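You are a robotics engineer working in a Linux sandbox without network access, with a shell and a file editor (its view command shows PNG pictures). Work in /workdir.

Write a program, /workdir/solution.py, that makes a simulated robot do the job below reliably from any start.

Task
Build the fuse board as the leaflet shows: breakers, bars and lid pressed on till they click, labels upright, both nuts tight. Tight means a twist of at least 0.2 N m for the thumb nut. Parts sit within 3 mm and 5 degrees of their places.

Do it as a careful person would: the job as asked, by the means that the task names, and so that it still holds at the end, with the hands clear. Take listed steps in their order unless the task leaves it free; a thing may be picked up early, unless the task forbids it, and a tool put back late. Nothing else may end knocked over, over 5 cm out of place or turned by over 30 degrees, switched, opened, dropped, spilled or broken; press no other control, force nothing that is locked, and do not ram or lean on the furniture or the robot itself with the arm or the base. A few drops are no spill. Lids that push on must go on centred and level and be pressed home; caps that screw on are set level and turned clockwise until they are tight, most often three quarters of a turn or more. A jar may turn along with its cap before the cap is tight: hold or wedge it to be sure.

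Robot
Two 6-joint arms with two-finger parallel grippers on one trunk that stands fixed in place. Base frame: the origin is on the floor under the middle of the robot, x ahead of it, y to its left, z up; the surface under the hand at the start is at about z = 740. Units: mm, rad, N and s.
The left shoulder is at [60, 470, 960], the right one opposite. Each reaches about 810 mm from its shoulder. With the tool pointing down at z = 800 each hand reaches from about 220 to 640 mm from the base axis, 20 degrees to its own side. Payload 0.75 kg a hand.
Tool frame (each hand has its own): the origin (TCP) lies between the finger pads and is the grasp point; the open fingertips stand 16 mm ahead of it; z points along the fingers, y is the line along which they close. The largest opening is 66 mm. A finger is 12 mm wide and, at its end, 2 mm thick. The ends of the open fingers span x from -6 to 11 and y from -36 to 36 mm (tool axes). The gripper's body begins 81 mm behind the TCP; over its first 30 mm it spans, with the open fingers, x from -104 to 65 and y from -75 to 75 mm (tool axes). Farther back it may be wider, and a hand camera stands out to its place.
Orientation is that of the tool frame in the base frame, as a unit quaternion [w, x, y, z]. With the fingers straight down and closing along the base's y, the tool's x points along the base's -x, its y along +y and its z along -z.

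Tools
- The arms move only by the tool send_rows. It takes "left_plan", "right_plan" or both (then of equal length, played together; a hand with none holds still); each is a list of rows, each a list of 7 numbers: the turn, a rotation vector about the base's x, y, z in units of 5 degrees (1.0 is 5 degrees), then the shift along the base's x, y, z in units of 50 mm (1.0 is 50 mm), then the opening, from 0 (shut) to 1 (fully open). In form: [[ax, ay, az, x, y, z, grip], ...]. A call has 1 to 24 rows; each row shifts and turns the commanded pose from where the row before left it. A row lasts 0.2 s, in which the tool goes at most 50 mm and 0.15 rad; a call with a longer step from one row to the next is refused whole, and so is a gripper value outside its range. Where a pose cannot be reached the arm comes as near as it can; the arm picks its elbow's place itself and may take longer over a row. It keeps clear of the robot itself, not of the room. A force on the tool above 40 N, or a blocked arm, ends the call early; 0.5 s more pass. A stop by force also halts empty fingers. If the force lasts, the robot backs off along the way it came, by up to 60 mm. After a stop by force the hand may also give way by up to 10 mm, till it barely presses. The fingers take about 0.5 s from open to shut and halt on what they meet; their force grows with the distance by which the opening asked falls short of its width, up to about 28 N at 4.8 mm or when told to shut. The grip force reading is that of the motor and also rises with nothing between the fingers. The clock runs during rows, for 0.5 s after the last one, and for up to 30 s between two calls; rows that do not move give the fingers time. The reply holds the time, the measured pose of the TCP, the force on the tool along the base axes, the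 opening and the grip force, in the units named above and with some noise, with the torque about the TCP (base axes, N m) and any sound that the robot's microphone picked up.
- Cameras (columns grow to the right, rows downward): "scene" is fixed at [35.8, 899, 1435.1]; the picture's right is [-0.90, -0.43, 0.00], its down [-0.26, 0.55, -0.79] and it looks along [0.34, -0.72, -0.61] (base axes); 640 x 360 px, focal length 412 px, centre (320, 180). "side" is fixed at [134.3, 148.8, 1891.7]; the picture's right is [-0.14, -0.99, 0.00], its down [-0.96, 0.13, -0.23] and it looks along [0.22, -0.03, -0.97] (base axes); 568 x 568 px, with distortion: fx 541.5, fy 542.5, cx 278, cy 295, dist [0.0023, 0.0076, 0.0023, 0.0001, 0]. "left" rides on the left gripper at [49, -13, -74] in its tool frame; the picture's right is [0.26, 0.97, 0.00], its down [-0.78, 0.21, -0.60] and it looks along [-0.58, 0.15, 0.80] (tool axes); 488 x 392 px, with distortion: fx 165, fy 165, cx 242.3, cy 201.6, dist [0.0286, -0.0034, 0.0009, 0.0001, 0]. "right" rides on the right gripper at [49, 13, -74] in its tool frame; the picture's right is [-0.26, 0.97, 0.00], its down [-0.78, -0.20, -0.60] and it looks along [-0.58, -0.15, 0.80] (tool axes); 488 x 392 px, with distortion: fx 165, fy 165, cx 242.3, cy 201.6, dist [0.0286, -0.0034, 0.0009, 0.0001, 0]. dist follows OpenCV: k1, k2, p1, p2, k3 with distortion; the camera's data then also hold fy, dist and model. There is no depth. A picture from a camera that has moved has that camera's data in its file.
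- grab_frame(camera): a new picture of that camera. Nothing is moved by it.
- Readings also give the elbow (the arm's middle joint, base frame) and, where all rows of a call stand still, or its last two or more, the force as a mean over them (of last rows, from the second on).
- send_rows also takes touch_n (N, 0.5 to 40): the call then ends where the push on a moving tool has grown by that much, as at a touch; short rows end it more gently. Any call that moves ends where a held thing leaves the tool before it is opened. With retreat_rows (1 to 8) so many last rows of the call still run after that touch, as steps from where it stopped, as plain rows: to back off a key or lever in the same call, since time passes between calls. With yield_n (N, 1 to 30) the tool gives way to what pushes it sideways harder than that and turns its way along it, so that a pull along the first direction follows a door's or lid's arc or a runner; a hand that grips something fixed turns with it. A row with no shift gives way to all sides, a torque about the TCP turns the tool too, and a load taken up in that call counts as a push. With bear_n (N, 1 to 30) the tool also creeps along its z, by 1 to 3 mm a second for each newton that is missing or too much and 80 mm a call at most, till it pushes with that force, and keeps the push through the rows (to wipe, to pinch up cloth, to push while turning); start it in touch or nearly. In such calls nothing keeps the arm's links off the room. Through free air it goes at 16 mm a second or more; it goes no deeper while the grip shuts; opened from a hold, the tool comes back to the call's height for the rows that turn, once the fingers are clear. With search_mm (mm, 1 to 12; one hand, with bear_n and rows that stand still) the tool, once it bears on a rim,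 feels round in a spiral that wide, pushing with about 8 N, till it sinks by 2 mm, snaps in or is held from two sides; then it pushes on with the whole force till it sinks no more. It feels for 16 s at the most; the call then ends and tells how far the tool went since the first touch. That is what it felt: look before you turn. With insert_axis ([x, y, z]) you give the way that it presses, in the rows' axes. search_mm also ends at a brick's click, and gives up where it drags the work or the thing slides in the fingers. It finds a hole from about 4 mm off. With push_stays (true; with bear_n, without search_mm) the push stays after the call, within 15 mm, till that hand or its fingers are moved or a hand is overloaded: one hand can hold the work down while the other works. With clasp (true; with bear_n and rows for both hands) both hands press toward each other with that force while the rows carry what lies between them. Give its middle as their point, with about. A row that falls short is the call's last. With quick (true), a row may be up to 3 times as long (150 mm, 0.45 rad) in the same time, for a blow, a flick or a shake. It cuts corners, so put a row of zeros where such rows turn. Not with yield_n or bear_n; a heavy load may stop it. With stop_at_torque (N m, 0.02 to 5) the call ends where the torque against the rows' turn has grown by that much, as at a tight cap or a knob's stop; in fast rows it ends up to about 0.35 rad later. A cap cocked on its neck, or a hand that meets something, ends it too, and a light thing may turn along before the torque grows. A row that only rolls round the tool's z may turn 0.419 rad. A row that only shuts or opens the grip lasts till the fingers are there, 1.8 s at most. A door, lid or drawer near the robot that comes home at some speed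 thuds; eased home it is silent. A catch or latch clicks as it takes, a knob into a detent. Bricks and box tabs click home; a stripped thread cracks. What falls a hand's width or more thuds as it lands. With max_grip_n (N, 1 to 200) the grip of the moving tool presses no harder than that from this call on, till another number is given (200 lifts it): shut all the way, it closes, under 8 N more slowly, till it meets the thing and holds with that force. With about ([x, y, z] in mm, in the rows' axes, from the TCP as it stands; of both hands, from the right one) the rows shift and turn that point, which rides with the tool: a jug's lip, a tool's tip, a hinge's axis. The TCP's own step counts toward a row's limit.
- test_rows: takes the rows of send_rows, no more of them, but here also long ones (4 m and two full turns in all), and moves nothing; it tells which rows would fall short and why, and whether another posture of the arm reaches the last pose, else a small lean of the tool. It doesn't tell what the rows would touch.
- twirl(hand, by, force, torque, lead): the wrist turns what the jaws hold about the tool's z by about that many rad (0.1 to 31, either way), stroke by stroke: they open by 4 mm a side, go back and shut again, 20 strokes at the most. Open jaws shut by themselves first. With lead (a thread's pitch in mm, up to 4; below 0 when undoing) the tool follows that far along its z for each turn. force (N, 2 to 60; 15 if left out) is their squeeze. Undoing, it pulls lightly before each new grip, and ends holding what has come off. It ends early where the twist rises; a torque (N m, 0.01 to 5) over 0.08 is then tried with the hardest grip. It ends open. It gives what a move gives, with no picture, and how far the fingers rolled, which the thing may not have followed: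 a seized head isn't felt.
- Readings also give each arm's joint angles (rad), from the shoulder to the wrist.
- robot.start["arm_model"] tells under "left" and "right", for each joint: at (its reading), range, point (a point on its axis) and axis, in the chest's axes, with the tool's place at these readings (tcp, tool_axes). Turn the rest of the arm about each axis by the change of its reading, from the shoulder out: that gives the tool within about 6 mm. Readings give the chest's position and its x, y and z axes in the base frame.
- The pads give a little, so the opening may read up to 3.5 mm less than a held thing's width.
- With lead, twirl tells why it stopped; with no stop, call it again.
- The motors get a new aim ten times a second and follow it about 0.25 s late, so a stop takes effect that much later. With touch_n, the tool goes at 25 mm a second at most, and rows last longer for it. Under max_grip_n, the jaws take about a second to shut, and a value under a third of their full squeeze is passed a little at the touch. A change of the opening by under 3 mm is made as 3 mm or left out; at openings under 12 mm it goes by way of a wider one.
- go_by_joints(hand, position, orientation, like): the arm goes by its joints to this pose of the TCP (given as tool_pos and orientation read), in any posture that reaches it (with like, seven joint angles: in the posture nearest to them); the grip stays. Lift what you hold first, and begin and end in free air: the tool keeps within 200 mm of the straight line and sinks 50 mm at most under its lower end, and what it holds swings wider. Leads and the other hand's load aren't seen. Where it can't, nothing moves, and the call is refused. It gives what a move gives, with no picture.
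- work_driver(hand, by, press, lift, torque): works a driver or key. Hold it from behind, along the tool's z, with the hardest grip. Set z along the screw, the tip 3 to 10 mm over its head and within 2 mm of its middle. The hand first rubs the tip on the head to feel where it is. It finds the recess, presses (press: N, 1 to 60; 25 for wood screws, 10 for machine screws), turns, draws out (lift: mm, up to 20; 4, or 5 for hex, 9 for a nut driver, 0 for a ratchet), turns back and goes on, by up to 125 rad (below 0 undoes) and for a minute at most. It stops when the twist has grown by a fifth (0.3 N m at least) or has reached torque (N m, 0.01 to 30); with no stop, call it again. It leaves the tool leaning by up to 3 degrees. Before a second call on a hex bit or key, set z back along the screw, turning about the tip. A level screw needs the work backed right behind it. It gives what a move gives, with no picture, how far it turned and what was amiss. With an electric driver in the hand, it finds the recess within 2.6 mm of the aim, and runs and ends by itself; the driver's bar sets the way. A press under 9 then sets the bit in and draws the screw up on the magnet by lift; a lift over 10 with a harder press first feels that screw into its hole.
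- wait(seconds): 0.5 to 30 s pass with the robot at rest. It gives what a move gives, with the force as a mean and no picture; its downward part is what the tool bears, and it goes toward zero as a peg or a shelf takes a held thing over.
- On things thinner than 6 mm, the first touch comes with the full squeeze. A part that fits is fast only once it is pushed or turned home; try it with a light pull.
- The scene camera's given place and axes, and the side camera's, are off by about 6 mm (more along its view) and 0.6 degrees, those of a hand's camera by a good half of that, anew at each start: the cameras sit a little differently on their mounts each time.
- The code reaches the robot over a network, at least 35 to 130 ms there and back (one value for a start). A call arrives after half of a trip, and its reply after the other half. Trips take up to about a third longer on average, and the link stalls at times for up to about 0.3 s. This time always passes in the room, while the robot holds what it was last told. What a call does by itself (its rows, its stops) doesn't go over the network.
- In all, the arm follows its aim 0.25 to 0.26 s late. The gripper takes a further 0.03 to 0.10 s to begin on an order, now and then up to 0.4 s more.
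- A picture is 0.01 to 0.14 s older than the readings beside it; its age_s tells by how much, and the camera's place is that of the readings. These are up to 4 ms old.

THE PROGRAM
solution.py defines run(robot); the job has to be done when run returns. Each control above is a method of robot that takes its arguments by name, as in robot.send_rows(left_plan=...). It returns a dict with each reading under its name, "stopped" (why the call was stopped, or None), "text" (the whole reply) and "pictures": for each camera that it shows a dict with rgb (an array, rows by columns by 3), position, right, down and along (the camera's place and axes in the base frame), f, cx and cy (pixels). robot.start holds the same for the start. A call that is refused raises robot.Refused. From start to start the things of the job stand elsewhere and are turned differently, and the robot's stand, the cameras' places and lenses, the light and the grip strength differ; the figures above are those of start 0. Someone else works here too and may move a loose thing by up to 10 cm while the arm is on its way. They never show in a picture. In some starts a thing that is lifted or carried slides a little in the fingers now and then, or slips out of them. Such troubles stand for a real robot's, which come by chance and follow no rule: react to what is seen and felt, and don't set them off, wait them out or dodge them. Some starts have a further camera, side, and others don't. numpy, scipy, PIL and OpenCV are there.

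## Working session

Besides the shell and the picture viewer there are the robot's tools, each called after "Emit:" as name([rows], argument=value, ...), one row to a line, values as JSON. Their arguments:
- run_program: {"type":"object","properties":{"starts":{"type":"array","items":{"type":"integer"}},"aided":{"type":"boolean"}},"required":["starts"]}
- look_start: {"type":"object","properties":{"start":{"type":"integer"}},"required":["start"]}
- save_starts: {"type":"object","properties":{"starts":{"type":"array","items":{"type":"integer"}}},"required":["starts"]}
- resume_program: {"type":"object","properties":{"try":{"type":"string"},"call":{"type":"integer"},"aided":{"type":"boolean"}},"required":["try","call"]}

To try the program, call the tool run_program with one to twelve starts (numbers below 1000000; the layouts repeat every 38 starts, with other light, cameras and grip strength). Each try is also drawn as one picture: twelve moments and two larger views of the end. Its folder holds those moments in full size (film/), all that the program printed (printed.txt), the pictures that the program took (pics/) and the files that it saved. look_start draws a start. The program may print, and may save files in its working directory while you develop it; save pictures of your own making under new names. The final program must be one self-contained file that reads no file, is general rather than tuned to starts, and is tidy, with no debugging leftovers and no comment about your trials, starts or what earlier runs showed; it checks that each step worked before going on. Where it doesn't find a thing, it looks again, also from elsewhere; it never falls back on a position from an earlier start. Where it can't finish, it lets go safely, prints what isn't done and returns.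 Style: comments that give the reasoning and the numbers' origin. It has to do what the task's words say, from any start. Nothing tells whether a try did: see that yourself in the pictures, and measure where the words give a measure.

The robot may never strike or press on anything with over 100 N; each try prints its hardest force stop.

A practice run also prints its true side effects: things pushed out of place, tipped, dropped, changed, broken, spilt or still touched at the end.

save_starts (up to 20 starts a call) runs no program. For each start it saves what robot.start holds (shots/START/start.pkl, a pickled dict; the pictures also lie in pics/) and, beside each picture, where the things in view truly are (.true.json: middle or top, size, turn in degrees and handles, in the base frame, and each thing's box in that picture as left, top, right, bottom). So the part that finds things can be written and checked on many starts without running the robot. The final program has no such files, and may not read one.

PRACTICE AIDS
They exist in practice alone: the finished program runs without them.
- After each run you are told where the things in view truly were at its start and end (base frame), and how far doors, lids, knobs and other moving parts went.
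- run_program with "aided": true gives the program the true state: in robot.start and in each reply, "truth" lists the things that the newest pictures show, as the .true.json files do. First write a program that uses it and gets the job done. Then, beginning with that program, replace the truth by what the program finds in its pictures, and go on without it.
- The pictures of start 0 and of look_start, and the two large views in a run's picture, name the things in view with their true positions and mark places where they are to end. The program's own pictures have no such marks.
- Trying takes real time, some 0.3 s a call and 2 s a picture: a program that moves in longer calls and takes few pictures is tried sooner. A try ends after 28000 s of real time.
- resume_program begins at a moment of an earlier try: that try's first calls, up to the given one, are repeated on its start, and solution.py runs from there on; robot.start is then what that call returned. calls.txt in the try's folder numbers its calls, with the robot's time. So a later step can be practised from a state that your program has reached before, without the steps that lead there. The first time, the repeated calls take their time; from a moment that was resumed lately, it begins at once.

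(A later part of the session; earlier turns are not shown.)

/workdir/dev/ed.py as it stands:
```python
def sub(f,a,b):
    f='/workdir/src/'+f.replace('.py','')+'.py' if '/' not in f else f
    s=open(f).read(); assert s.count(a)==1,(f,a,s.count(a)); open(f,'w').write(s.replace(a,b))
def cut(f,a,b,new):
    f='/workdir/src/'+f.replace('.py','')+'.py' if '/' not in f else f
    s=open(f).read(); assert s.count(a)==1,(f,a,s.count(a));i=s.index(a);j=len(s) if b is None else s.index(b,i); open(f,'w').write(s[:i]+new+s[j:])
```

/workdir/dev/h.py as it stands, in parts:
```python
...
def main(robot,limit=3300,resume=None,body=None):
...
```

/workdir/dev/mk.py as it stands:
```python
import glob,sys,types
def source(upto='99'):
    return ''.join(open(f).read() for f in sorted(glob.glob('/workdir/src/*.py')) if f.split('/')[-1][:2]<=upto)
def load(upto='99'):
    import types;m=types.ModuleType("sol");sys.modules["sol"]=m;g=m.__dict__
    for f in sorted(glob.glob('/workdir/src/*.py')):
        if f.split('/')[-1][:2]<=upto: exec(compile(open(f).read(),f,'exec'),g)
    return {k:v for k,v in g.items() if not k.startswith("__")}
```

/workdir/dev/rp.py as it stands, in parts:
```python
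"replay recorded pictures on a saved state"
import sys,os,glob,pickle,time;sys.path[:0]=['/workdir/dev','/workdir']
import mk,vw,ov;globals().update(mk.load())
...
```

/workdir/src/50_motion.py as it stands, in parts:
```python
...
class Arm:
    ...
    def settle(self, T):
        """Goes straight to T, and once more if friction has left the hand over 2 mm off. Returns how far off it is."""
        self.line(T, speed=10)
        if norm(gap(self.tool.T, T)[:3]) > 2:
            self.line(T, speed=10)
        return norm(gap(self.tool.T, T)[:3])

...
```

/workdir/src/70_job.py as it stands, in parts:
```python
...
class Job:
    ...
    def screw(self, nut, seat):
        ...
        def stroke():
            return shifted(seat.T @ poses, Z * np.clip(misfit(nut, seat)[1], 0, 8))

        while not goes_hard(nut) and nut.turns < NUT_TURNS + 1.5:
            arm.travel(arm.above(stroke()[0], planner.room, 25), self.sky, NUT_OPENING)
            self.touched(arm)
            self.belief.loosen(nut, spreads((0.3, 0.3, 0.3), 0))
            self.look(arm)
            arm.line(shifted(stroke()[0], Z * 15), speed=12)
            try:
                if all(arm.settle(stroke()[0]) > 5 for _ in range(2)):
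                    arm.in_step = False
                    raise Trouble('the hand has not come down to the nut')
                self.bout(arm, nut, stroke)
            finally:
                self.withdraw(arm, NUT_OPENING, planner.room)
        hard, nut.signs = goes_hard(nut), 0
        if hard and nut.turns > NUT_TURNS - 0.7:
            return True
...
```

```bash
cd /workdir; ./py - <<'E'
import sys;sys.path[:0]=['/workdir/dev']
from ed import *
sub('70_job','arm.settle(stroke()[0]) > 5','arm.settle(stroke()[0]) > 8')
E
ls runs/020_start304 runs/020_start304/pics | head -30; head -c 900 runs/020_start304/calls.txt; cat dev/rp.py; (cd dev; time ONLY="nut" timeout 200 ../py mock.py 0 0 180; tail -8 /tmp/mock0/out.txt | cut -c1-200)
```

```text
runs/020_start304:
calls.txt
film
film.png
found.pkl
hold
log.pkl
out.txt
ov
pics
printed.txt
solution.py
st

runs/020_start304/pics:
000_left.json
000_left.png
000_right.json
000_right.png
000_scene.json
000_scene.png
000_side.json
000_side.png
006_right.json
006_right.png
009_right.json
009_right.png
011_right.json
011_right.png
013_right.json
1 1.3 s go_by_joints
2 2.5 s go_by_joints
3 5.3 s send_rows
4 8.2 s send_rows
5 8.3 s grab_frame
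6 10.9 s send_rows
7 11.1 s grab_frame
8 13.7 s send_rows
9 13.8 s grab_frame
10 15.8 s send_rows
11 15.9 s grab_frame
12 19.3 s send_rows
13 22.2 s send_rows
14 22.3 s grab_frame
15 24.8 s send_rows
16 24.9 s grab_frame
17 27.6 s send_rows
18 27.7 s grab_frame
19 30.1 s send_rows
20 30.2 s grab_frame
21 47.2 s send_rows
22 50.1 s send_rows
23 50.2 s grab_frame
24 55.4 s send_rows
25 55.6 s grab_frame
26 57.4 s send_rows
27 59.0 s send_rows
28 60.3 s send_rows
29 64.3 s send_rows
30 64.5 s grab_frame
31 66.9 s send_rows
32 68.0 s send_rows
33 69.2 s send_rows
34 70.9 s send_rows
35 73.8 s send_rows
36 78.1 s send_rows
37 78.2 s grab_frame
38 80.6 s send_rows
39 82.2 s send_rows
40 84.0 s send_rows
41 87.5 s send_rows
42 87.6 s grab_frame
43 89.7 s send_rows
44 89.8 s grab_frame
45 91.5 s send"replay recorded pictures on a saved state"
import sys,os,glob,pickle,time;sys.path[:0]=['/workdir/dev','/workdir']
import mk,vw,ov;globals().update(mk.load())
np.set_printoptions(precision=1,suppress=True,linewidth=220)
LOG={};Scene.caught=0;Job.listening=False;Part.shoves=0
def logof(run):
    if run not in LOG:
        LOG.clear();LOG[run]={e[0]:e for e in pickle.load(open(f'/workdir/runs/{run}/log.pkl','rb'))}
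    return LOG[run]
def state(run,n):
    k=max(k for k in (int(os.path.basename(f)[:-4]) for f in glob.glob(f'/workdir/runs/{run}/st/*.pkl')) if k<n)
    return pickle.load(open(f'/workdir/runs/{run}/st/{k}.pkl','rb'))
def shot(J,run,n):
    L=logof(run);name=L[n][2]['camera'];k=n
    while L[k][1]=='grab_frame': k-=1
    a=J.arms[name];a.note({**L[k][3],'text':''});p=dict(L[n][4]['pic']);p['rgb']=cv2.imdecode(p['rgb'],1)
    return J.scene.see(a.hand,p)
def lean(T): return int(np.arccos(T[2,2].clip(-1,1))/DEG+.5)
def yaw(T): return int(np.degrees(np.arctan2(T[1,1],T[0,1])))%180
59 nut: the fingers have lost the nut
124 The nut is down after 6.8 turns, twisted by 0.30 N m.
268 The nut is down after 6.3 turns, twisted by 0.30 N m.
269 The fuse board is built.
269 end t 384 wall 67 wait 28 pics 39
 262    look r fixed 0.86 hand [ 0. -0. -0.] nut 85/90 moved [ 0. -0. -0.][-0.   0.  -0.1] 
 263     line err [ 0.  -0.  -0.1] 
 264     line err [ 0. -0. -0.] 
 266     twist 6.19 F [0 0 0] 30 deg lean 36 err [0.9 0.  0.1] Mz 0.30 signs 2 24.799999999999905
 268     line err [-0.1  0.2 -0. ] 
 268 !! The nut is down after 6.3 turns, twisted by 0.30 N m.
 269 !! The fuse board is built.
 269 !! end t 384 wall 67 wait 28 pics 39
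real	1m8.211s
user	1m4.666s
sys	0m2.320s
```

```bash
cd /workdir; cat > solution.py <<'E'
import sys;sys.path[:0]=['/workdir/dev']
import h
def run(robot): h.main(robot,4300)
E
df -h /workdir | tail -1
```

```text
/dev/vda        252G   13G   69G  16% /
```

Emit:
run_program(starts=[216,217,218,219,220,221,222,223])

```text
start 216: the program ran to its end; ended at 1507 s after 819 calls; force stops 0; side effects: none; picture: runs/021_start216/film.png
truly, at the start (base frame, mm): cable grommet middle [449.0, 31.0, 759.0], turned -93.0 degrees; cable grommet middle [335.0, 308.0, 756.0], turned -163.0 degrees; cable grommet middle [458.0, 115.0, 759.0], turned -12.0 degrees; spacer sleeve middle [376.0, -85.0, 768.0], turned -61.0 degrees; spacer sleeve middle [335.0, -74.0, 760.0], turned 168.0 degrees; front cover middle [580.0, 465.0, 773.0], turned -90.0 degrees; neutral bar middle [409.0, 84.0, 755.0], turned 62.0 degrees; earth bar middle [369.0, -214.0, 755.0], turned 162.0 degrees; main switch middle [622.0, -249.0, 766.0], turned -54.0 degrees; trip switch middle [469.0, -32.0, 766.0], turned 64.0 degrees; orange breaker middle [628.0, -115.0, 786.0], turned -90.0 degrees; blue breaker middle [518.0, -215.0, 786.0], turned -90.0 degrees; blue breaker middle [628.0, -55.0, 786.0], turned -90.0 degrees; green breaker middle [518.0, -170.0, 786.0], turned -90.0 degrees; green breaker middle [518.0, -125.0, 786.0], turned -90.0 degrees; blanking module middle [454.0, -269.0, 754.0], turned -90.0 degrees
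truly, at the end (base frame, mm): cable grommet middle [481.0, 148.0, 764.0], turned 91.0 degrees; cable grommet middle [483.0, 78.0, 764.0], turned -88.0 degrees; cable grommet middle [479.0, 217.0, 764.0], turned -88.0 degrees; spacer sleeve middle [563.0, 272.0, 788.0], turned -109.0 degrees; spacer sleeve middle [570.0, 29.0, 788.0], turned 87.0 degrees; front cover middle [566.0, 149.0, 801.0], turned 92.0 degrees; neutral bar middle [629.0, 200.0, 769.0], turned 92.0 degrees; earth bar middle [632.0, 104.0, 769.0], turned 92.0 degrees; main switch middle [565.0, 223.0, 790.0], turned -88.0 degrees; trip switch middle [566.0, 186.0, 790.0], turned -88.0 degrees; orange breaker middle [567.0, 160.0, 791.0], turned -88.0 degrees; blue breaker middle [567.0, 142.0, 790.0], turned -88.0 degrees; blue breaker middle [568.0, 123.0, 791.0], turned -88.0 degrees; green breaker middle [568.0, 106.0, 791.0], turned -88.0 degrees; green breaker middle [568.0, 88.0, 791.0], turned -88.0 degrees; blanking module middle [569.0, 70.0, 786.0], turned -88.0 degrees
46 mat: the nut is not where it was
92 The grommet is seen in its seat.
108 The grommet is seen in its seat.
129 The grommet is seen in its seat.
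158 The neutral has clicked in.
190 The earth has clicked in.
237 The main has clicked in.
272 The trip has clicked in.
306 The orange has clicked in.
340 The blue has clicked in.
373 The blue has clicked in.
409 The green has clicked in.
445 The green has clicked in.
486 blank: the blank has turned in the fingers
537 The blank has clicked in.
564 The comb has clicked in.
583 The sleeve is seen in its seat.
601 The sleeve is seen in its seat.
619 The cover is seen in its seat.
686 The nut is down after 6.3 turns, twisted by 0.30 N m.
780 The nut is down after 6.2 turns, twisted by 0.32 N m.
805 The lid has clicked in.
819 The fuse board is built.
819 end t 1507 wall 2496 wait 2291 pics 151

start 217: the program ran to its end; ended at 1583 s after 887 calls; force stops 1, the hardest at 40 N; side effects: none; picture: runs/021_start217/film.png
truly, at the start (base frame, mm): cable grommet middle [535.0, 278.0, 759.0], turned -179.0 degrees; cable grommet middle [280.0, 380.0, 751.0], turned -46.0 degrees; cable grommet middle [276.0, 292.0, 746.0], turned 52.0 degrees; spacer sleeve middle [316.0, -38.0, 768.0], turned 172.0 degrees; spacer sleeve middle [396.0, -90.0, 768.0], turned 44.0 degrees; front cover middle [533.0, 501.0, 773.0], turned -100.0 degrees; neutral bar middle [359.0, 206.0, 755.0], turned 101.0 degrees; earth bar middle [400.0, 2.0, 755.0], turned -38.0 degrees; main switch middle [572.0, -285.0, 766.0], turned 20.0 degrees; trip switch middle [461.0, -86.0, 766.0], turned 97.0 degrees; orange breaker middle [578.0, -165.0, 786.0], turned -90.0 degrees; blue breaker middle [468.0, -265.0, 786.0], turned -90.0 degrees; blue breaker middle [578.0, -105.0, 786.0], turned -90.0 degrees; green breaker middle [468.0, -220.0, 786.0], turned -90.0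 degrees; green breaker middle [468.0, -175.0, 786.0], turned -90.0 degrees; blanking module middle [315.0, -138.0, 757.0], turned 73.0 degrees
truly, at the end (base frame, mm): cable grommet middle [449.0, 170.0, 764.0], turned 90.0 degrees; cable grommet middle [448.0, 30.0, 764.0], turned -90.0 degrees; cable grommet middle [448.0, 101.0, 767.0], turned -90.0 degrees; spacer sleeve middle [534.0, 222.0, 788.0], turned 139.0 degrees; spacer sleeve middle [534.0, -22.0, 788.0], turned 133.0 degrees; front cover middle [533.0, 101.0, 801.0], turned 90.0 degrees; neutral bar middle [598.0, 148.0, 769.0], turned 90.0 degrees; earth bar middle [598.0, 52.0, 769.0], turned 90.0 degrees; main switch middle [534.0, 173.0, 790.0], turned -90.0 degrees; trip switch middle [534.0, 137.0, 790.0], turned -90.0 degrees; orange breaker middle [534.0, 109.0, 791.0], turned -90.0 degrees; blue breaker middle [534.0, 92.0, 791.0], turned -90.0 degrees; blue breaker middle [534.0, 74.0, 791.0], turned -90.0 degrees; green breaker middle [533.0, 37.0, 791.0], turned -90.0 degrees; green breaker middle [534.0, 55.0, 791.0], turned -90.0 degrees; blanking module middle [534.0, 19.0, 786.0], turned -90.0 degrees
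42 The grommet is seen in its seat.
95 The grommet is seen in its seat.
104 grommet: something is under the grommet
156 The grommet is seen in its seat.
191 The neutral has clicked in.
221 The earth has clicked in.
265 The main has clicked in.
299 The trip has clicked in.
362 The orange has clicked in.
399 The blue has clicked in.
437 The blue has clicked in.
485 The green has clicked in.
531 green: the fingers missed their hold
554 The green has clicked in.
578 The blank has clicked in.
606 The comb has clicked in.
623 The sleeve is seen in its seat.
643 The sleeve is seen in its seat.
669 The cover is seen in its seat.
699 nut: the left arm fell short: stopped in row 20 (left hand): the held thing left the tool; the commanded pose is now the measured one
768 The nut is down after 6.3 turns, twisted by 0.34 N m.
869 The nut is down after 6.4 turns, twisted by 0.33 N m.
886 The lid has clicked in.
887 The fuse board is built.
887 end t 1583 wall 2578 wait 2390 pics 155

start 218: the program ran to its end; ended at 1338 s after 751 calls; force stops 0; side effects: none; picture: runs/021_start218/film.png
truly, at the start (base frame, mm): cable grommet middle [283.0, 273.0, 755.0], turned 177.0 degrees; cable grommet middle [399.0, 235.0, 759.0], turned 61.0 degrees; cable grommet middle [306.0, 162.0, 759.0], turned -65.0 degrees; spacer sleeve middle [663.0, -120.0, 748.0], turned -97.0 degrees; spacer sleeve middle [367.0, -333.0, 748.0], turned 0.0 degrees; front cover middle [581.0, 451.0, 773.0], turned 178.0 degrees; neutral bar middle [285.0, -116.0, 750.0], turned 85.0 degrees; earth bar middle [285.0, 74.0, 753.0], turned 45.0 degrees; main switch middle [452.0, -325.0, 763.0], turned -97.0 degrees; trip switch middle [371.0, -193.0, 766.0], turned 58.0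 degrees; orange breaker middle [578.0, -165.0, 786.0], turned -90.0 degrees; blue breaker middle [468.0, -265.0, 786.0], turned -90.0 degrees; blue breaker middle [578.0, -105.0, 786.0], turned -90.0 degrees; green breaker middle [468.0, -220.0, 786.0], turned -90.0 degrees; green breaker middle [468.0, -175.0, 786.0], turned -90.0 degrees; blanking module middle [404.0, -115.0, 757.0], turned -130.0 degrees
truly, at the end (base frame, mm): cable grommet middle [444.0, 31.0, 764.0], turned -90.0 degrees; cable grommet middle [443.0, 170.0, 764.0], turned 91.0 degrees; cable grommet middle [444.0, 100.0, 764.0], turned 90.0 degrees; spacer sleeve middle [529.0, -21.0, 788.0], turned 122.0 degrees; spacer sleeve middle [528.0, 223.0, 788.0], turned -102.0 degrees; front cover middle [529.0, 102.0, 801.0], turned -90.0 degrees; neutral bar middle [593.0, 150.0, 769.0], turned -90.0 degrees; earth bar middle [593.0, 54.0, 769.0], turned 91.0 degrees; main switch middle [529.0, 174.0, 790.0], turned -90.0 degrees; trip switch middle [529.0, 138.0, 790.0], turned -90.0 degrees; orange breaker middle [529.0, 111.0, 790.0], turned -90.0 degrees; blue breaker middle [529.0, 93.0, 791.0], turned -90.0 degrees; blue breaker middle [529.0, 75.0, 791.0], turned -90.0 degrees; green breaker middle [529.0, 57.0, 791.0], turned -89.0 degrees; green breaker middle [529.0, 38.0, 791.0], turned -91.0 degrees; blanking module middle [529.0, 20.0, 786.0], turned -91.0 degrees
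62 The grommet is seen in its seat.
89 The grommet is seen in its seat.
116 The grommet is seen in its seat.
148 The neutral has clicked in.
165 The earth has clicked in.
213 The main has clicked in.
216 trip: the trip is not where it was
218 trip: the trip is not where it was
264 The trip has clicked in.
298 The orange has clicked in.
332 The blue has clicked in.
368 The blue has clicked in.
402 The green has clicked in.
426 The green has clicked in.
449 The blank has clicked in.
477 The comb has clicked in.
509 The sleeve is seen in its seat.
527 The sleeve is seen in its seat.
546 The cover is seen in its seat.
548 nut: the nut is not where it was
556 nut: something is under the nut
565 nut: the nut is not where it was
635 The nut is down after 6.3 turns, twisted by 0.38 N m.
733 The nut is down after 6.3 turns, twisted by 0.44 N m.
750 The lid has clicked in.
751 The fuse board is built.
751 end t 1338 wall 2115 wait 1947 pics 135

start 219: the program ran to its end; ended at 1416 s after 769 calls; force stops 1, the hardest at 40 N; side effects: none; picture: runs/021_start219/film.png
truly, at the start (base frame, mm): cable grommet middle [345.0, 104.0, 759.0], turned -5.0 degrees; cable grommet middle [325.0, 269.0, 759.0], turned -134.0 degrees; cable grommet middle [464.0, -119.0, 759.0], turned -38.0 degrees; spacer sleeve middle [290.0, -213.0, 760.0], turned 97.0 degrees; spacer sleeve middle [495.0, -377.0, 748.0], turned -1.0 degrees; front cover middle [530.0, 365.0, 773.0], turned -90.0 degrees; neutral bar middle [392.0, -160.0, 755.0], turned -95.0 degrees; earth bar middle [303.0, 208.0, 755.0], turned -10.0 degrees; main switch middle [578.0, -305.0, 786.0], turned -90.0 degrees; trip switch middle [468.0, -165.0, 786.0], turned -90.0 degrees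; orange breaker middle [578.0, -215.0, 786.0], turned -90.0 degrees; blue breaker middle [468.0, -315.0, 786.0], turned -90.0 degrees; blue breaker middle [578.0, -155.0, 786.0], turned -90.0 degrees; green breaker middle [468.0, -270.0, 786.0], turned -90.0 degrees; green breaker middle [468.0, -225.0, 786.0], turned -90.0 degrees; blanking module middle [374.0, -366.0, 755.0], turned -90.0 degrees
truly, at the end (base frame, mm): cable grommet middle [450.0, 132.0, 764.0], turned 91.0 degrees; cable grommet middle [451.0, 62.0, 764.0], turned -90.0 degrees; cable grommet middle [453.0, -9.0, 764.0], turned 90.0 degrees; spacer sleeve middle [536.0, 185.0, 788.0], turned -117.0 degrees; spacer sleeve middle [538.0, -60.0, 788.0], turned -12.0 degrees; front cover middle [536.0, 64.0, 801.0], turned 91.0 degrees; neutral bar middle [600.0, 111.0, 769.0], turned 91.0 degrees; earth bar middle [602.0, 15.0, 769.0], turned 91.0 degrees; main switch middle [536.0, 135.0, 791.0], turned -89.0 degrees; trip switch middle [536.0, 98.0, 791.0], turned -89.0 degrees; orange breaker middle [537.0, 71.0, 790.0], turned -89.0 degrees; blue breaker middle [537.0, 54.0, 791.0], turned -89.0 degrees; blue breaker middle [537.0, 36.0, 791.0], turned -89.0 degrees; green breaker middle [538.0, 17.0, 791.0], turned -89.0 degrees; green breaker middle [538.0, -1.0, 791.0], turned -89.0 degrees; blanking module middle [538.0, -19.0, 786.0], turned -89.0 degrees
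36 mat: the nut is not where it was
91 The grommet is seen in its seat.
117 The grommet is seen in its seat.
135 The grommet is seen in its seat.
169 The neutral has clicked in.
199 The earth has clicked in.
236 The main has clicked in.
271 The trip has clicked in.
279 orange: the fingers missed their hold
313 The orange has clicked in.
350 The blue has clicked in.
388 The blue has clicked in.
411 The green has clicked in.
434 The green has clicked in.
458 The blank has clicked in.
488 The comb has clicked in.
505 The sleeve is seen in its seat.
525 The sleeve is seen in its seat.
544 The cover is seen in its seat.
635 The nut is down after 6.6 turns, twisted by 0.30 N m.
732 The nut is down after 6.3 turns, twisted by 0.26 N m.
751 The lid has clicked in.
769 The fuse board is built.
769 end t 1416 wall 2396 wait 2193 pics 141

start 220: the program ran to its end; ended at 1614 s after 885 calls; force stops 0; side effects: none; picture: runs/021_start220/film.png
truly, at the start (base frame, mm): cable grommet middle [426.0, 200.0, 759.0], turned -39.0 degrees; cable grommet middle [382.0, 140.0, 759.0], turned -89.0 degrees; cable grommet middle [328.0, 74.0, 746.0], turned 137.0 degrees; spacer sleeve middle [338.0, 132.0, 760.0], turned -95.0 degrees; spacer sleeve middle [714.0, -220.0, 748.0], turned 90.0 degrees; front cover middle [580.0, 415.0, 773.0], turned -90.0 degrees; neutral bar middle [379.0, -181.0, 755.0], turned 175.0 degrees; earth bar middle [432.0, -216.0, 755.0], turned -170.0 degrees; main switch middle [683.0, -299.0, 766.0], turned -49.0 degrees; trip switch middle [352.0, -123.0, 766.0], turned 155.0 degrees; orange breaker middle [628.0, -165.0, 786.0], turned -90.0 degrees; blue breaker middle [518.0, -265.0, 786.0], turned -90.0 degrees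; blue breaker middle [628.0, -105.0, 786.0], turned -90.0 degrees; green breaker middle [518.0, -220.0, 786.0], turned -90.0 degrees; green breaker middle [518.0, -175.0, 786.0], turned -90.0 degrees; blanking module middle [403.0, -265.0, 782.0], turned -90.0 degrees
truly, at the end (base frame, mm): cable grommet middle [484.0, 92.0, 764.0], turned 92.0 degrees; cable grommet middle [481.0, 162.0, 764.0], turned -88.0 degrees; cable grommet middle [487.0, 23.0, 764.0], turned -88.0 degrees; spacer sleeve middle [565.0, 218.0, 788.0], turned -25.0 degrees; spacer sleeve middle [575.0, -26.0, 788.0], turned -71.0 degrees; front cover middle [569.0, 97.0, 801.0], turned 92.0 degrees; neutral bar middle [632.0, 147.0, 769.0], turned 93.0 degrees; earth bar middle [636.0, 51.0, 769.0], turned 93.0 degrees; main switch middle [567.0, 169.0, 790.0], turned -88.0 degrees; trip switch middle [568.0, 133.0, 790.0], turned -88.0 degrees; orange breaker middle [569.0, 106.0, 790.0], turned -88.0 degrees; blue breaker middle [570.0, 89.0, 791.0], turned -88.0 degrees; blue breaker middle [571.0, 71.0, 791.0], turned -88.0 degrees; green breaker middle [572.0, 34.0, 791.0], turned -88.0 degrees; green breaker middle [572.0, 51.0, 791.0], turned -88.0 degrees; blanking module middle [573.0, 15.0, 786.0], turned 91.0 degrees
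87 The grommet is seen in its seat.
108 The grommet is seen in its seat.
138 grommet: the grommet is upside down
175 The grommet is seen in its seat.
218 The neutral has clicked in.
249 The earth has clicked in.
294 The main has clicked in.
331 The trip has clicked in.
368 The orange has clicked in.
403 The blue has clicked in.
441 The blue has clicked in.
475 The green has clicked in.
511 The green has clicked in.
571 The blank has clicked in.
600 The comb has clicked in.
616 The sleeve is seen in its seat.
637 The sleeve is seen in its seat.
662 The cover is seen in its seat.
743 The nut is down after 6.3 turns, twisted by 0.35 N m.
843 The nut is down after 6.3 turns, twisted by 0.48 N m.
869 The lid has clicked in.
885 The fuse board is built.
885 end t 1614 wall 2658 wait 2435 pics 159

start 221: the program ran to its end; ended at 1416 s after 790 calls; force stops 0; side effects: none; picture: runs/021_start221/film.png
truly, at the start (base frame, mm): cable grommet middle [358.0, 130.0, 759.0], turned -122.0 degrees; cable grommet middle [451.0, 216.0, 759.0], turned 63.0 degrees; cable grommet middle [384.0, -5.0, 759.0], turned -90.0 degrees; spacer sleeve middle [700.0, -263.0, 760.0], turned 7.0 degrees; spacer sleeve middle [716.0, -305.0, 748.0], turned 89.0 degrees; front cover middle [580.0, 365.0, 773.0], turned -90.0 degrees; neutral bar middle [344.0, 54.0, 754.0], turned 109.0 degrees; earth bar middle [337.0, -28.0, 752.0], turned -108.0 degrees; main switch middle [604.0, -315.0, 766.0], turned -135.0 degrees; trip switch middle [438.0, -116.0, 766.0], turned -66.0 degrees; orange breaker middle [628.0, -215.0, 786.0], turned -90.0 degrees; blue breaker middle [518.0, -315.0, 786.0], turned -90.0 degrees; blue breaker middle [628.0, -155.0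, 786.0], turned -90.0 degrees; green breaker middle [518.0, -270.0, 786.0], turned -90.0 degrees; green breaker middle [518.0, -225.0, 786.0], turned -90.0 degrees; blanking module middle [428.0, -353.0, 757.0], turned -82.0 degrees
truly, at the end (base frame, mm): cable grommet middle [488.0, -13.0, 764.0], turned 91.0 degrees; cable grommet middle [487.0, 57.0, 764.0], turned 91.0 degrees; cable grommet middle [485.0, 128.0, 764.0], turned 91.0 degrees; spacer sleeve middle [570.0, 182.0, 788.0], turned 93.0 degrees; spacer sleeve middle [575.0, -63.0, 788.0], turned -128.0 degrees; front cover middle [572.0, 59.0, 801.0], turned 91.0 degrees; neutral bar middle [635.0, 109.0, 769.0], turned 91.0 degrees; earth bar middle [638.0, 13.0, 769.0], turned 91.0 degrees; main switch middle [571.0, 132.0, 791.0], turned -89.0 degrees; trip switch middle [572.0, 96.0, 790.0], turned -89.0 degrees; orange breaker middle [572.0, 70.0, 790.0], turned -89.0 degrees; blue breaker middle [572.0, 50.0, 791.0], turned -89.0 degrees; blue breaker middle [573.0, 32.0, 791.0], turned -89.0 degrees; green breaker middle [573.0, 15.0, 791.0], turned -89.0 degrees; green breaker middle [574.0, -4.0, 791.0], turned -89.0 degrees; blanking module middle [574.0, -22.0, 786.0], turned -90.0 degrees
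84 The grommet is seen in its seat.
100 The grommet is seen in its seat.
119 The grommet is seen in its seat.
149 The neutral has clicked in.
180 The earth has clicked in.
183 main: the main is not where it was
185 main: the main is not where it was
228 The main has clicked in.
264 The trip has clicked in.
304 The orange has clicked in.
351 The blue has clicked in.
388 The blue has clicked in.
421 The green has clicked in.
444 The green has clicked in.
465 The blank has clicked in.
494 The comb has clicked in.
527 The sleeve is seen in its seat.
544 The sleeve is seen in its seat.
592 The cover is seen in its seat.
657 nut: the left arm fell short: out of reach
661 The nut is down after 6.3 turns, twisted by 0.28 N m.
757 The nut is down after 6.2 turns, twisted by 0.29 N m.
774 The lid has clicked in.
790 The fuse board is built.
790 end t 1416 wall 2348 wait 2141 pics 151

start 222: the program ran to its end; ended at 1359 s after 753 calls; force stops 3, the hardest at 40 N; side effects: none; picture: runs/021_start222/film.png
truly, at the start (base frame, mm): cable grommet middle [274.0, 353.0, 746.0], turned 88.0 degrees; cable grommet middle [349.0, 8.0, 759.0], turned -70.0 degrees; cable grommet middle [396.0, -61.0, 759.0], turned -46.0 degrees; spacer sleeve middle [415.0, 86.0, 768.0], turned 41.0 degrees; spacer sleeve middle [611.0, -346.0, 768.0], turned 170.0 degrees; front cover middle [530.0, 365.0, 773.0], turned -90.0 degrees; neutral bar middle [366.0, -126.0, 755.0], turned -91.0 degrees; earth bar middle [310.0, -102.0, 755.0], turned 159.0 degrees; main switch middle [578.0, -305.0, 786.0], turned -90.0 degrees; trip switch middle [468.0, -165.0, 786.0], turned -90.0 degrees; orange breaker middle [578.0, -215.0, 786.0], turned -90.0 degrees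; blue breaker middle [468.0, -315.0, 786.0], turned -90.0 degrees; blue breaker middle [578.0, -155.0, 786.0], turned -90.0 degrees; green breaker middle [468.0, -270.0, 786.0], turned -90.0 degrees; green breaker middle [468.0, -225.0, 786.0], turned -90.0 degrees; blanking module middle [333.0, -277.0, 757.0], turned -121.0 degrees
truly, at the end (base frame, mm): cable grommet middle [451.0, -14.0, 764.0], turned 90.0 degrees; cable grommet middle [450.0, 126.0, 764.0], turned -90.0 degrees; cable grommet middle [450.0, 56.0, 764.0], turned 90.0 degrees; spacer sleeve middle [535.0, 178.0, 788.0], turned 89.0 degrees; spacer sleeve middle [537.0, -66.0, 788.0], turned -114.0 degrees; front cover middle [536.0, 57.0, 801.0], turned 90.0 degrees; neutral bar middle [600.0, 105.0, 769.0], turned -90.0 degrees; earth bar middle [600.0, 9.0, 769.0], turned 91.0 degrees; main switch middle [536.0, 127.0, 790.0], turned -90.0 degrees; trip switch middle [536.0, 92.0, 791.0], turned -90.0 degrees; orange breaker middle [536.0, 66.0, 790.0], turned -90.0 degrees; blue breaker middle [536.0, 48.0, 790.0], turned -90.0 degrees; blue breaker middle [536.0, 30.0, 790.0], turned -89.0 degrees; green breaker middle [537.0, 11.0, 791.0], turned -89.0 degrees; green breaker middle [537.0, -7.0, 791.0], turned -90.0 degrees; blanking module middle [536.0, -25.0, 786.0], turned -90.0 degrees
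81 The grommet is seen in its seat.
106 The grommet is seen in its seat.
144 The grommet is seen in its seat.
171 The neutral has clicked in.
187 The earth has clicked in.
223 The main has clicked in.
234 trip: the trip does not go into its seat
264 The trip has clicked in.
299 The orange has clicked in.
334 The blue has clicked in.
370 The blue has clicked in.
393 The green has clicked in.
415 The green has clicked in.
439 The blank has clicked in.
469 The comb has clicked in.
485 The sleeve is seen in its seat.
504 The sleeve is seen in its seat.
522 The cover is seen in its seat.
587 The nut is down after 6.3 turns, twisted by 0.39 N m.
715 The nut is down after 8.0 turns, twisted by 0.28 N m.
733 The lid has clicked in.
753 The fuse board is built.
753 end t 1359 wall 2398 wait 2225 pics 132

start 223: the program ran to its end; ended at 1317 s after 741 calls; force stops 0; side effects: none; picture: runs/021_start223/film.png
truly, at the start (base frame, mm): cable grommet middle [352.0, 62.0, 759.0], turned -79.0 degrees; cable grommet middle [338.0, 132.0, 759.0], turned 132.0 degrees; cable grommet middle [410.0, -44.0, 759.0], turned -140.0 degrees; spacer sleeve middle [354.0, -82.0, 768.0], turned -35.0 degrees; spacer sleeve middle [287.0, -317.0, 760.0], turned -91.0 degrees; front cover middle [530.0, 415.0, 773.0], turned -90.0 degrees; neutral bar middle [300.0, 6.0, 755.0], turned 97.0 degrees; earth bar middle [423.0, -303.0, 755.0], turned 169.0 degrees; main switch middle [641.0, -272.0, 765.0], turned 0.0 degrees; trip switch middle [468.0, -115.0, 786.0], turned -90.0 degrees; orange breaker middle [578.0, -165.0, 786.0], turned -90.0 degrees; blue breaker middle [468.0, -265.0, 786.0], turned -90.0 degrees; blue breaker middle [578.0, -105.0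, 786.0], turned -90.0 degrees; green breaker middle [468.0, -220.0, 786.0], turned -90.0 degrees; green breaker middle [468.0, -175.0, 786.0], turned -90.0 degrees; blanking module middle [347.0, -158.0, 757.0], turned 118.0 degrees
truly, at the end (base frame, mm): cable grommet middle [442.0, 172.0, 764.0], turned -89.0 degrees; cable grommet middle [443.0, 102.0, 764.0], turned -90.0 degrees; cable grommet middle [444.0, 32.0, 764.0], turned -90.0 degrees; spacer sleeve middle [528.0, 225.0, 788.0], turned -58.0 degrees; spacer sleeve middle [530.0, -19.0, 788.0], turned 82.0 degrees; front cover middle [528.0, 102.0, 801.0], turned 90.0 degrees; neutral bar middle [592.0, 152.0, 769.0], turned 91.0 degrees; earth bar middle [593.0, 56.0, 769.0], turned 91.0 degrees; main switch middle [528.0, 176.0, 790.0], turned -90.0 degrees; trip switch middle [528.0, 139.0, 791.0], turned -90.0 degrees; orange breaker middle [528.0, 112.0, 791.0], turned -89.0 degrees; blue breaker middle [529.0, 94.0, 790.0], turned -89.0 degrees; blue breaker middle [529.0, 76.0, 791.0], turned -89.0 degrees; green breaker middle [529.0, 58.0, 791.0], turned -90.0 degrees; green breaker middle [529.0, 40.0, 791.0], turned -90.0 degrees; blanking module middle [529.0, 22.0, 786.0], turned -91.0 degrees
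36 The grommet is seen in its seat.
58 The grommet is seen in its seat.
110 The grommet is seen in its seat.
141 The neutral has clicked in.
189 The earth has clicked in.
223 The main has clicked in.
253 The trip has clicked in.
317 The orange has clicked in.
352 The blue has clicked in.
387 The blue has clicked in.
409 The green has clicked in.
432 The green has clicked in.
456 The blank has clicked in.
485 The comb has clicked in.
504 The sleeve is seen in its seat.
522 The sleeve is seen in its seat.
543 The cover is seen in its seat.
612 nut: the fingers have lost the nut
614 The nut is down after 6.3 turns, twisted by 0.33 N m.
715 The nut is down after 6.2 turns, twisted by 0.29 N m.
740 The lid has clicked in.
741 The fuse board is built.
741 end t 1317 wall 2211 wait 2039 pics 130
```

```bash
cd /workdir; awk '$1>=20 && $1<=160' runs/021_start217/out.txt | cut -c1-210 | grep -v "line err" | head -150
```

```text
  20   seek
  23    look r fixed 0.68 hand [-0.2 -0.9 -1.7]  
  25    look r fixed 0.65 hand [ 0.8 -0.5  0.6]  
  25     take nut False [-241.1   25.1    2.7] share 0.54 of 1 tilt 11 gain 71/100 [-0.5  0.7  1. ][-0.3  0.6  0.1]
  25     take nut False [-235.3   14.9    9.8] share 0.43 of 1 tilt 32 gain 111/80 [-1.1 -0.9  0. ][ 0.5 -1.3  0.9]
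  25     take nut True [-236.5   18.5   11.2] share 0.43 of 1 tilt 160 gain 91/92 [-2.   0.2  3.4][-4.3 -0.2 -1. ]
  25 base [-532.8  -97.4 -752.3] grommet [-255, 193, -2] t90 | grommet [4, 179, 11] t0 | grommet [-250, 281, 3] t82 | neutral [-171, 107, 7] t89 | earth [-129, -97, 7] t90 | main [42, -384, 17] t90 | trip [-69,
  25 == grommet t 58 wall 123 wait 44 pics 10
  25  pick grommet left cost 9 at [  4.1 178.8  11.1] tilt 0 w 13 pad [ 0.   0.  13.5] lean 0 > 0 to [-85.5  70.4   6.9] True
  28    look l fixed 0.66 hand [-0.7 -1.  -1.7] grommet 57/70 moved [ 0.5 -0.2  0. ][-0.3 -0.  -0.6] 
  31     holds 11.9 33.0
  33    look l fixed 0.69 hand [0.5 0.2 0.5] grommet 51/61 moved [ 0.4 -0.4  0.7][-0.1  0.3  0.2]  part [-1.   0.8 46.8][-0.   0.4 -0.1]
  33     hold [-0.5 -0.  -0.2][ 0.1 -0.4 -0.1]  shade 1.25
  35    look l fixed 0.68 hand [-0.2 -0.  -0.1] grommet 51/61 moved [-0.2 -0.1 -0.1][0.  0.1 0. ]  part [-0.4 -0.4 33. ][ 0.1  0.4 -0.2]
  35     hold [-0.1  0.   0. ][0. 0. 0.]  shade 1.26
  41   inserted False
  42    look l fixed 0.72 hand [ 0.2  0.1 -0.1] grommet 53/66 moved [-0.1  0.4 -0.4][-0.2  0.7  0. ] 
  42   lies_in True [-0.2  0.3  0. ][-0.1  1.1 -0.2]
  42 !! The grommet is seen in its seat.
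  42 == grommet t 88 wall 165 wait 76 pics 14
  42  pick grommet left cost 35 at [-254.9  192.5   -1.5] tilt 90 w 28 pad [-2.5  0.  11.2] lean 15 > 15 to [-128.6  -16.2    6.3] False
  44    look l fixed 0.71 hand [0.9 0.5 1. ] grommet 61/73 moved [0.1 0.2 0.1][0.1 0.  0.3] 
  48     holds 28.2 33.1
  48   put
  50    look l fixed 0.68 hand [-1.6 -0.5 -1.6] grommet 62/85 moved [-2.1 -0.8 -1.2][-0.8  1.2 -0.2] 
  50     hold [-0.3 -0.1 -0.6][ 0.1 -1.2  0.1]  shade 0.98
  54  pick grommet left cost 24 at [-139.2  -23.2    6.3] tilt 90 w 28 pad [-2.5  0.  11.2] lean 45 > 45 to [-165.8  -22.4    0. ] False
  56    look l fixed 0.73 hand [-0.3 -0.1  1.2] grommet 54/61 moved [-0.5 -0.3  0.2][-0.2  0.2 -0.1] 
  60     holds 28.2 32.5
  60   put
  62    look l fixed 0.55 hand [-1.2 -1.1 -0.7] grommet 59/65 moved [-1.  -1.1 -0.2][ 0.  -0.8 -0.1] 
  62     hold [-0.5  0.  -0.2][-0.1 -0.9 -0. ]  shade 0.76
  66  pick grommet left cost 9 at [-166.   -22.    11.2] tilt 0 w 13 pad [ 0.   0.  13.5] lean 0 > 0 to [-85.4   0.5   6.9] True
  68    look l fixed 0.74 hand [ 0.9  1.3 -0.2] grommet 63/78 moved [-0.8 -0.1  0. ][-0.1  0.3 -0.6] 
  68     take nut False [-246.8   25.7    0.7] share 0.48 of 1 tilt 180 gain 989/574 [ 1. -1. -0.][-0.1 -0.1 -3.8]
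  68     take nut True [-242.7   26.4    3.1] share 0.72 of 1 tilt 9 gain 1101/583 [0.3 2.6 0.1][-1.  -5.8  0.3]
  72     holds 11.9 33.1
  74    look l fixed 0.59 hand [-0.1 -1.  -0.5] grommet 44/61 moved [-0.2  0.3 -0.2][-0.2 -0.5 -0. ]  part [ 0.8 -0.7 43.1][-0.1 -0.4  0.4]
  74     hold [-1.3  0.1 -0.3][ 0.4  0.2 -0.1]  shade 1.01
  76    look l fixed 0.58 hand [ 0. -0.  0.] grommet 48/63 moved [ 0.   0.1 -0. ][-0.3 -0.2 -0. ]  part [-0.   0.2 31.6][-0.4 -0.6  0.4]
  76     hold [-0.1  0.   0. ][0.3 0.3 0. ]  shade 0.96
  80    look l fixed 0.58 hand [-0.3 -0.1 -0.3] grommet 48/64 moved [-0.3  0.  -0.4][-0.8 -0.1  0. ]  part [-0.   0.6 34. ][-1.6 -1.4  0. ]
  80     hold [-0.1  0.   0.1][0.2 0.8 0.1]  shade 1.05
  85    look l fixed 0.59 hand [-0. -0.  0.] grommet 47/62 moved [-0.1  0.  -0.1][ 0.2  0.  -0.1]  part [ 0.7 -0.3 34.9][-0.3 -1.1  0. ]
  85     hold [-0.   0.   0.1][ 0.1 -0.3  0.1]  shade 0.99
  89     press 5 F [0.2, 1.0, 11.4] z 30.3  part [ 0.6 -0.1  1.8][ 0.1 -1.2 -0. ]
  92   inserted False
  93    look l fixed 0.64 hand [ 0.3  0.  -0.1] grommet 61/73 moved [-0.1  0.2 -0.2][-0.4 -0.2 -0.7] 
  95    look l fixed 0.67 hand [-0.7  0.1  0.9] grommet 33/61 moved [ 0.2 -0.6 -1.5][0.3 0.1 0.3] 
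  95   lies_in True [ 0.4 -0.3  0.7][-0.1 -1.4 -0.4]
  95 !! The grommet is seen in its seat.
  95 == grommet t 172 wall 278 wait 176 pics 25
  95  pick grommet left cost 36 at [-249.7  279.6    2.4] tilt 78 w 22 pad [-2.5  0.  11.2] lean 20 > 15 to [-177.3   -2.8    6.3] False
  97    look l fixed 0.64 hand [1.5 1.2 0.5] grommet 85/106 moved [-2.1 -1.1  0. ][-1.4 -1.6 -1.2] 
 101     holds 24.9 32.9
 101   put
 103    look l fixed 0.70 hand [-2.1 -0.2 -0.8] grommet 67/112 moved [-3.1 -0.6  1.4][-1.6 -2.5 -0.7] 
 103     hold [ 1.2 -0.9 -1.9][-0.  -3.2  0.6] refused [ 1.7 -1.1 -2.7][-1.3 -6.   1.3] shade 1.00
 104 !! grommet: something is under the grommet
 104   recover
 107   put
 109    look l fixed 0.63 hand [ 1.7 -0.3  0.9] grommet 86/119 moved [ 1.7 -0.1  1.6][-1.9  0.7 -0.3] 
 109     hold [ 0.3 -0.1 -0.6][-0.3 -1.9  0.1]  shade 1.00
 113  pick grommet left cost 33 at [-179.1  188.2    6.3] tilt 90 w 28 pad [-2.5  0.  11.2] lean 8 > 8 to [-189.    50.7    6.3] False
 115    look l fixed 0.74 hand [-0.5 -0.3 -0.3] grommet 55/66 moved [ 3.  -3.5  0.2][ 0.1 -0.   1.4] 
 118     holds 28.2 33.5
 118   put
 120    look l fixed 0.62 hand [-0.5 -1.3 -0.5] grommet 61/67 moved [-0.4 -1.2 -0.2][-0.  -0.1  0.7] 
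 120     hold [-0.1 -0.1 -0.4][ 0.2 -0.1 -0.6]  shade 0.89
 124  pick grommet left cost 23 at [-191.4   41.2    6.3] tilt 90 w 28 pad [-2.5  0.  11.2] lean 45 > 45 to [-116.9  -34.3    0. ] False
 126    look l fixed 0.65 hand [ 0.4  0.9 -0.3] grommet 74/86 moved [-0.2 -0.2  0. ][0.1 0.1 0.4] 
 130     holds 28.2 33.2
 130   put
 133    look l fixed 0.68 hand [0.9 0.  1.1] grommet 55/61 moved [ 0.5 -0.1  1.7][-0. -0. -0.] 
 133     hold [ 0.2 -0.1 -0.7][-0.  0.  0.]  shade 1.01
 137  pick grommet left cost 9 at [-117.   -35.9   11.2] tilt 0 w 13 pad [ 0.   0.  13.5] lean 0 > 0 to [-84.6 -70.1   6.9] True
 139    look l fixed 0.72 hand [-0.7  0.4 -0.7] grommet 58/78 moved [0.1 0.2 0. ][-0.2  0.3 -0.3] 
 142     holds 11.9 32.8
 144    look l fixed 0.60 hand [-0.4 -0.5 -0.4] grommet 50/63 moved [-0.4 -0.  -0.6][-0.4 -0.2 -0.2]  part [-0.3  1.4 41.7][-0.4 -0.2 -0. ]
 144     hold [-0.5  0.   0.2][0.2 0.4 0.2]  shade 1.27
 146    look l fixed 0.58 hand [ 0.  -0.2  0.2] grommet 51/63 moved [ 0.  -0.1  0. ][-0.3 -0.2 -0.1]  part [-1.   1.6 30.7][-0.6 -0.3 -0.1]
 146     hold [-0.1  0.   0.1][0.2 0.3 0.1]  shade 1.21
 150     press 5 F [5.0, -6.9, 4.4] z 31.3  part [-1.7  1.5  3.4][-0.2 -0.1 -0. ]
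 153   inserted False
 154    look l fixed 0.55 hand [ 0.1 -0.2  0.1] grommet 54/69 moved [ 0.1 -0.6 -2.2][-0.1 -0.7 -0.4] 
 156    look l fixed 0.63 hand [0.2 0.1 0.3] grommet 61/65 moved [-0.1  0.3 -1.2][ 0.  -0.2 -0.3] 
 156   lies_in True [-1.5  1.1  0.1][-0.3 -1.1 -0.8]
 156 !! The grommet is seen in its seat.
 156 == neutral t 271 wall 402 wait 291 pics 37
 156  pick neutral left cost 28 at [-171.3  106.5    6.8] tilt 89 w 55 pad [ 0.  0. 22.] lean 8 > 8 to [-188.7  -26.5    7. ] False
 158    look l fixed 0.57 hand [ 0.7 -0.5  1. ] neutral 158/192 moved [-0.2 -0.1 -0. ][ 0.  -0.1  0.2] 
```

```bash
cd /workdir; awk '$1>=640 && $1<=716' runs/021_start222/out.txt | cut -c1-190 | head -120; grep -h "shade" runs/021*/out.txt | awk '{print $NF}' | sort -n | tr '\n' ' '
```

```text
 641     twist 3.67 F [-13.3 -18.6   0.8] 110 deg lean 30 err [-0.7 -0.1  0.6] Mz -0.01 signs 0 24.6
 643     twist 3.97 F [-10.7 -17.3   0.8] 110 deg lean 30 err [-0.1 -0.5 -0. ] Mz -0.04 signs 0 24.4
 645     line err [-2.5 -0.8 -4.2] 
 647    look r fixed 0.73 hand [-0.   0.1 -0. ] nut 75/88 moved [-0.   0.2  0.2][ 0.  0. -0.] 
 648     line err [-0.8 -1.4 -3. ] 
 649     line err [0.1 1.3 2.4] 
 650     line err [-0.8 -0.2 -3.1] 
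 651     twist 4.28 F [ -9.8 -16.4  -0.2] 110 deg lean 30 err [-0.5 -0.7 -4.1] Mz 0.09 signs 0 24.9
 653     twist 4.58 F [-13.1 -18.1   2.8] 110 deg lean 30 err [-0.4 -0.6  0.1] Mz 0.03 signs 0 24.6
 655     twist 4.89 F [-12.  -17.8   1. ] 110 deg lean 30 err [ 0.1 -1.   0.6] Mz -0.00 signs 0 24.4
 657     twist 5.19 F [-11.1 -17.2   1.6] 110 deg lean 30 err [-0.6 -0.5 -0.1] Mz 0.12 signs 0 24.9
 660     twist 5.50 F [16.8 11.7 -0.6] 30 deg lean 30 err [-0.4 -1.3  0.8] Mz -0.02 signs 0 24.6
 661     twist 5.58 F [-1.9 -3.1 -2.8] 30 deg lean 30 err [-0.6 -1.4  0.5] Mz -0.09 signs 0 24.4
 662     twist 5.67 F [-11.8 -15.1   4.4] 25 deg lean 30 err [-0.6 -0.9  0.4] Mz -0.06 signs 0 24.6
 663     twist 5.74 F [-14.2 -19.2   2.9] 25 deg lean 30 err [-0.5 -0.6  0.3] Mz 0.04 signs 0 24.4
 666     twist 5.81 F [15.2 11.4 -0.7] 30 deg lean 30 err [-0.6 -1.7 -0.4] Mz -0.06 signs 0 24.4
 667     twist 5.89 F [-1.2 -1.6 -2.7] 30 deg lean 30 err [-1.3 -1.5 -0.4] Mz -0.09 signs 0 24.4
 668     twist 5.97 F [-13.2 -16.6   3.6] 25 deg lean 30 err [-1.2 -0.8 -0.5] Mz 0.00 signs 0 24.4
 669     twist 6.04 F [-15.9 -20.9   3.1] 25 deg lean 30 err [-1.9 -0.3 -0.8] Mz 0.14 signs 0 24.9
 672     twist 6.11 F [16.8 12.1 -0.8] 30 deg lean 30 err [-0.2 -0.6 -0.2] Mz 0.06 signs 1 24.6
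 673     twist 6.19 F [ 4.6  3.6 -1. ] 30 deg lean 30 err [-0.  -0.7 -0.5] Mz 0.06 signs 0 24.4
 674     twist 6.28 F [-12.1 -16.4   3.9] 25 deg lean 30 err [-0.1 -0.8 -1.1] Mz 0.15 signs 0 24.9
 676     line err [-0.7 -0.1 -2.8] 
 678    look r fixed 0.73 hand [0.1 0.1 0.2] nut 73/88 moved [-0.1  0.3  0.2][-0.1  0.  -0. ] 
 679     line err [0.6 0.3 1.6] 
 680     line err [ 0.4 -0.2  1.5] 
 682     twist 6.35 F [18.2 13.  -2.2] 30 deg lean 30 err [-0.3 -1.3 -0.5] Mz 0.11 signs 1 24.4
 683     twist 6.43 F [ 0.8  0.9 -1.7] 30 deg lean 30 err [-0.3 -0.7 -0.9] Mz 0.03 signs 0 24.6
 684     twist 6.51 F [-12.  -16.2   3.4] 25 deg lean 30 err [-0.8 -1.  -1.3] Mz 0.25 signs 0 24.9
 687     twist 6.58 F [17.5 13.9 -0.9] 30 deg lean 30 err [ 0.  -0.1  0.3] Mz 0.05 signs 1 24.4
 688     twist 6.67 F [ 6.2  5.4 -1.2] 30 deg lean 30 err [-0.  -0.3 -0.2] Mz 0.08 signs 0 24.4
 689     twist 6.75 F [-10.9 -14.3   2.8] 25 deg lean 30 err [-1.6 -0.9 -0.3] Mz 0.10 signs 0 24.9
 690     twist 6.82 F [-12.  -15.7   2.2] 25 deg lean 30 err [-1.2 -0.2 -0.4] Mz 0.26 signs 0 24.9
 693     twist 6.89 F [18.1 13.8 -1.7] 30 deg lean 30 err [ 0.1 -0.1  0.3] Mz 0.11 signs 1 24.6
 694     twist 6.97 F [12.6 12.2  1. ] 30 deg lean 30 err [ 0.2 -0.5 -0.3] Mz 0.06 signs 0 24.6
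 695     twist 7.06 F [-11.9 -14.2   3.3] 25 deg lean 30 err [-0.7 -0.6 -0.3] Mz 0.15 signs 0 24.9
 696     twist 7.12 F [-15.1 -20.2   2. ] 25 deg lean 30 err [-1.4 -0.3 -0.4] Mz 0.20 signs 0 24.9
 699     twist 7.19 F [17.8 14.  -1.7] 30 deg lean 30 err [-0.1 -0.2 -0.4] Mz 0.07 signs 1 24.6
 700     twist 7.28 F [ 6.6  5.8 -2.2] 30 deg lean 30 err [-0.2 -0.6 -0.6] Mz 0.06 signs 0 24.6
 701     twist 7.36 F [ -9.7 -12.2   1.9] 25 deg lean 30 err [-1.  -0.7 -0.8] Mz 0.18 signs 0 24.9
 704     twist 7.43 F [16.4 12.8 -1.7] 30 deg lean 30 err [ 0.2  0.2 -0.2] Mz 0.05 signs 1 24.6
 705     twist 7.51 F [ 7.4  6.9 -0.4] 30 deg lean 30 err [ 0.4 -0.3 -0.2] Mz 0.09 signs 0 24.6
 706     twist 7.60 F [-10.7 -15.7   3.1] 25 deg lean 30 err [-0.2 -0.6 -0.7] Mz 0.13 signs 0 24.9
 707     twist 7.67 F [-14.4 -18.9   2.6] 25 deg lean 30 err [-1.7 -0.2 -0.9] Mz 0.33 signs 0 24.9
 710     twist 7.74 F [19.7 14.7 -1.7] 30 deg lean 30 err [-0.2  0.2 -0.8] Mz 0.09 signs 2 24.6
 711     twist 7.82 F [ 8.2  6.1 -2. ] 30 deg lean 30 err [ 0.  -0.2 -1.3] Mz 0.04 signs 2 24.6
 712     twist 7.90 F [-12.8 -15.5   2.4] 25 deg lean 30 err [-0.8 -0.4 -1.2] Mz 0.12 signs 2 24.9
 713     twist 7.97 F [-14.  -20.1   1.7] 25 deg lean 30 err [-2.1 -0.1 -1.6] Mz 0.28 signs 2 24.9
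 715     line err [-0.5  1.2 -2.5] 
 715 !! The nut is down after 8.0 turns, twisted by 0.28 N m.
 715 == lid t 1304 wall 2270 wait 2102 pics 122
 715  pick lid left cost 9 at [-166.9  320.6   11.6] tilt 1 w 57 pad [ 0.  0. 14.] lean 23 > 23 to [-0.5  3.5 64.2] True
0.75 0.76 0.83 0.88 0.88 0.89 0.89 0.96 0.96 0.96 0.98 0.99 1.00 1.00 1.01 1.01 1.05 1.07 1.07 1.08 1.08 1.08 1.08 1.10 1.10 1.10 1.10 1.11 1.11 1.11 1.11 1.11 1.11 1.13 1.14 1.14 1.14 1.14 1.14 1.15 1.15 1.15 1.16 1.16 1.16 1.17 1.17 1.18 1.18 1.18 1.18 1.19 1.19 1.19 1.19 1.20 1.20 1.20 1.21 1.21 1.22 1.22 1.22 1.22 1.23 1.23 1.24 1.25 1.25 1.25 1.26 1.26 1.27 1.27 1.30 1.30 1.31 1.32 1.33 1.34 1.34 1.34 1.35 1.39 1.40 1.43 1.44 1.45 1.81 
```

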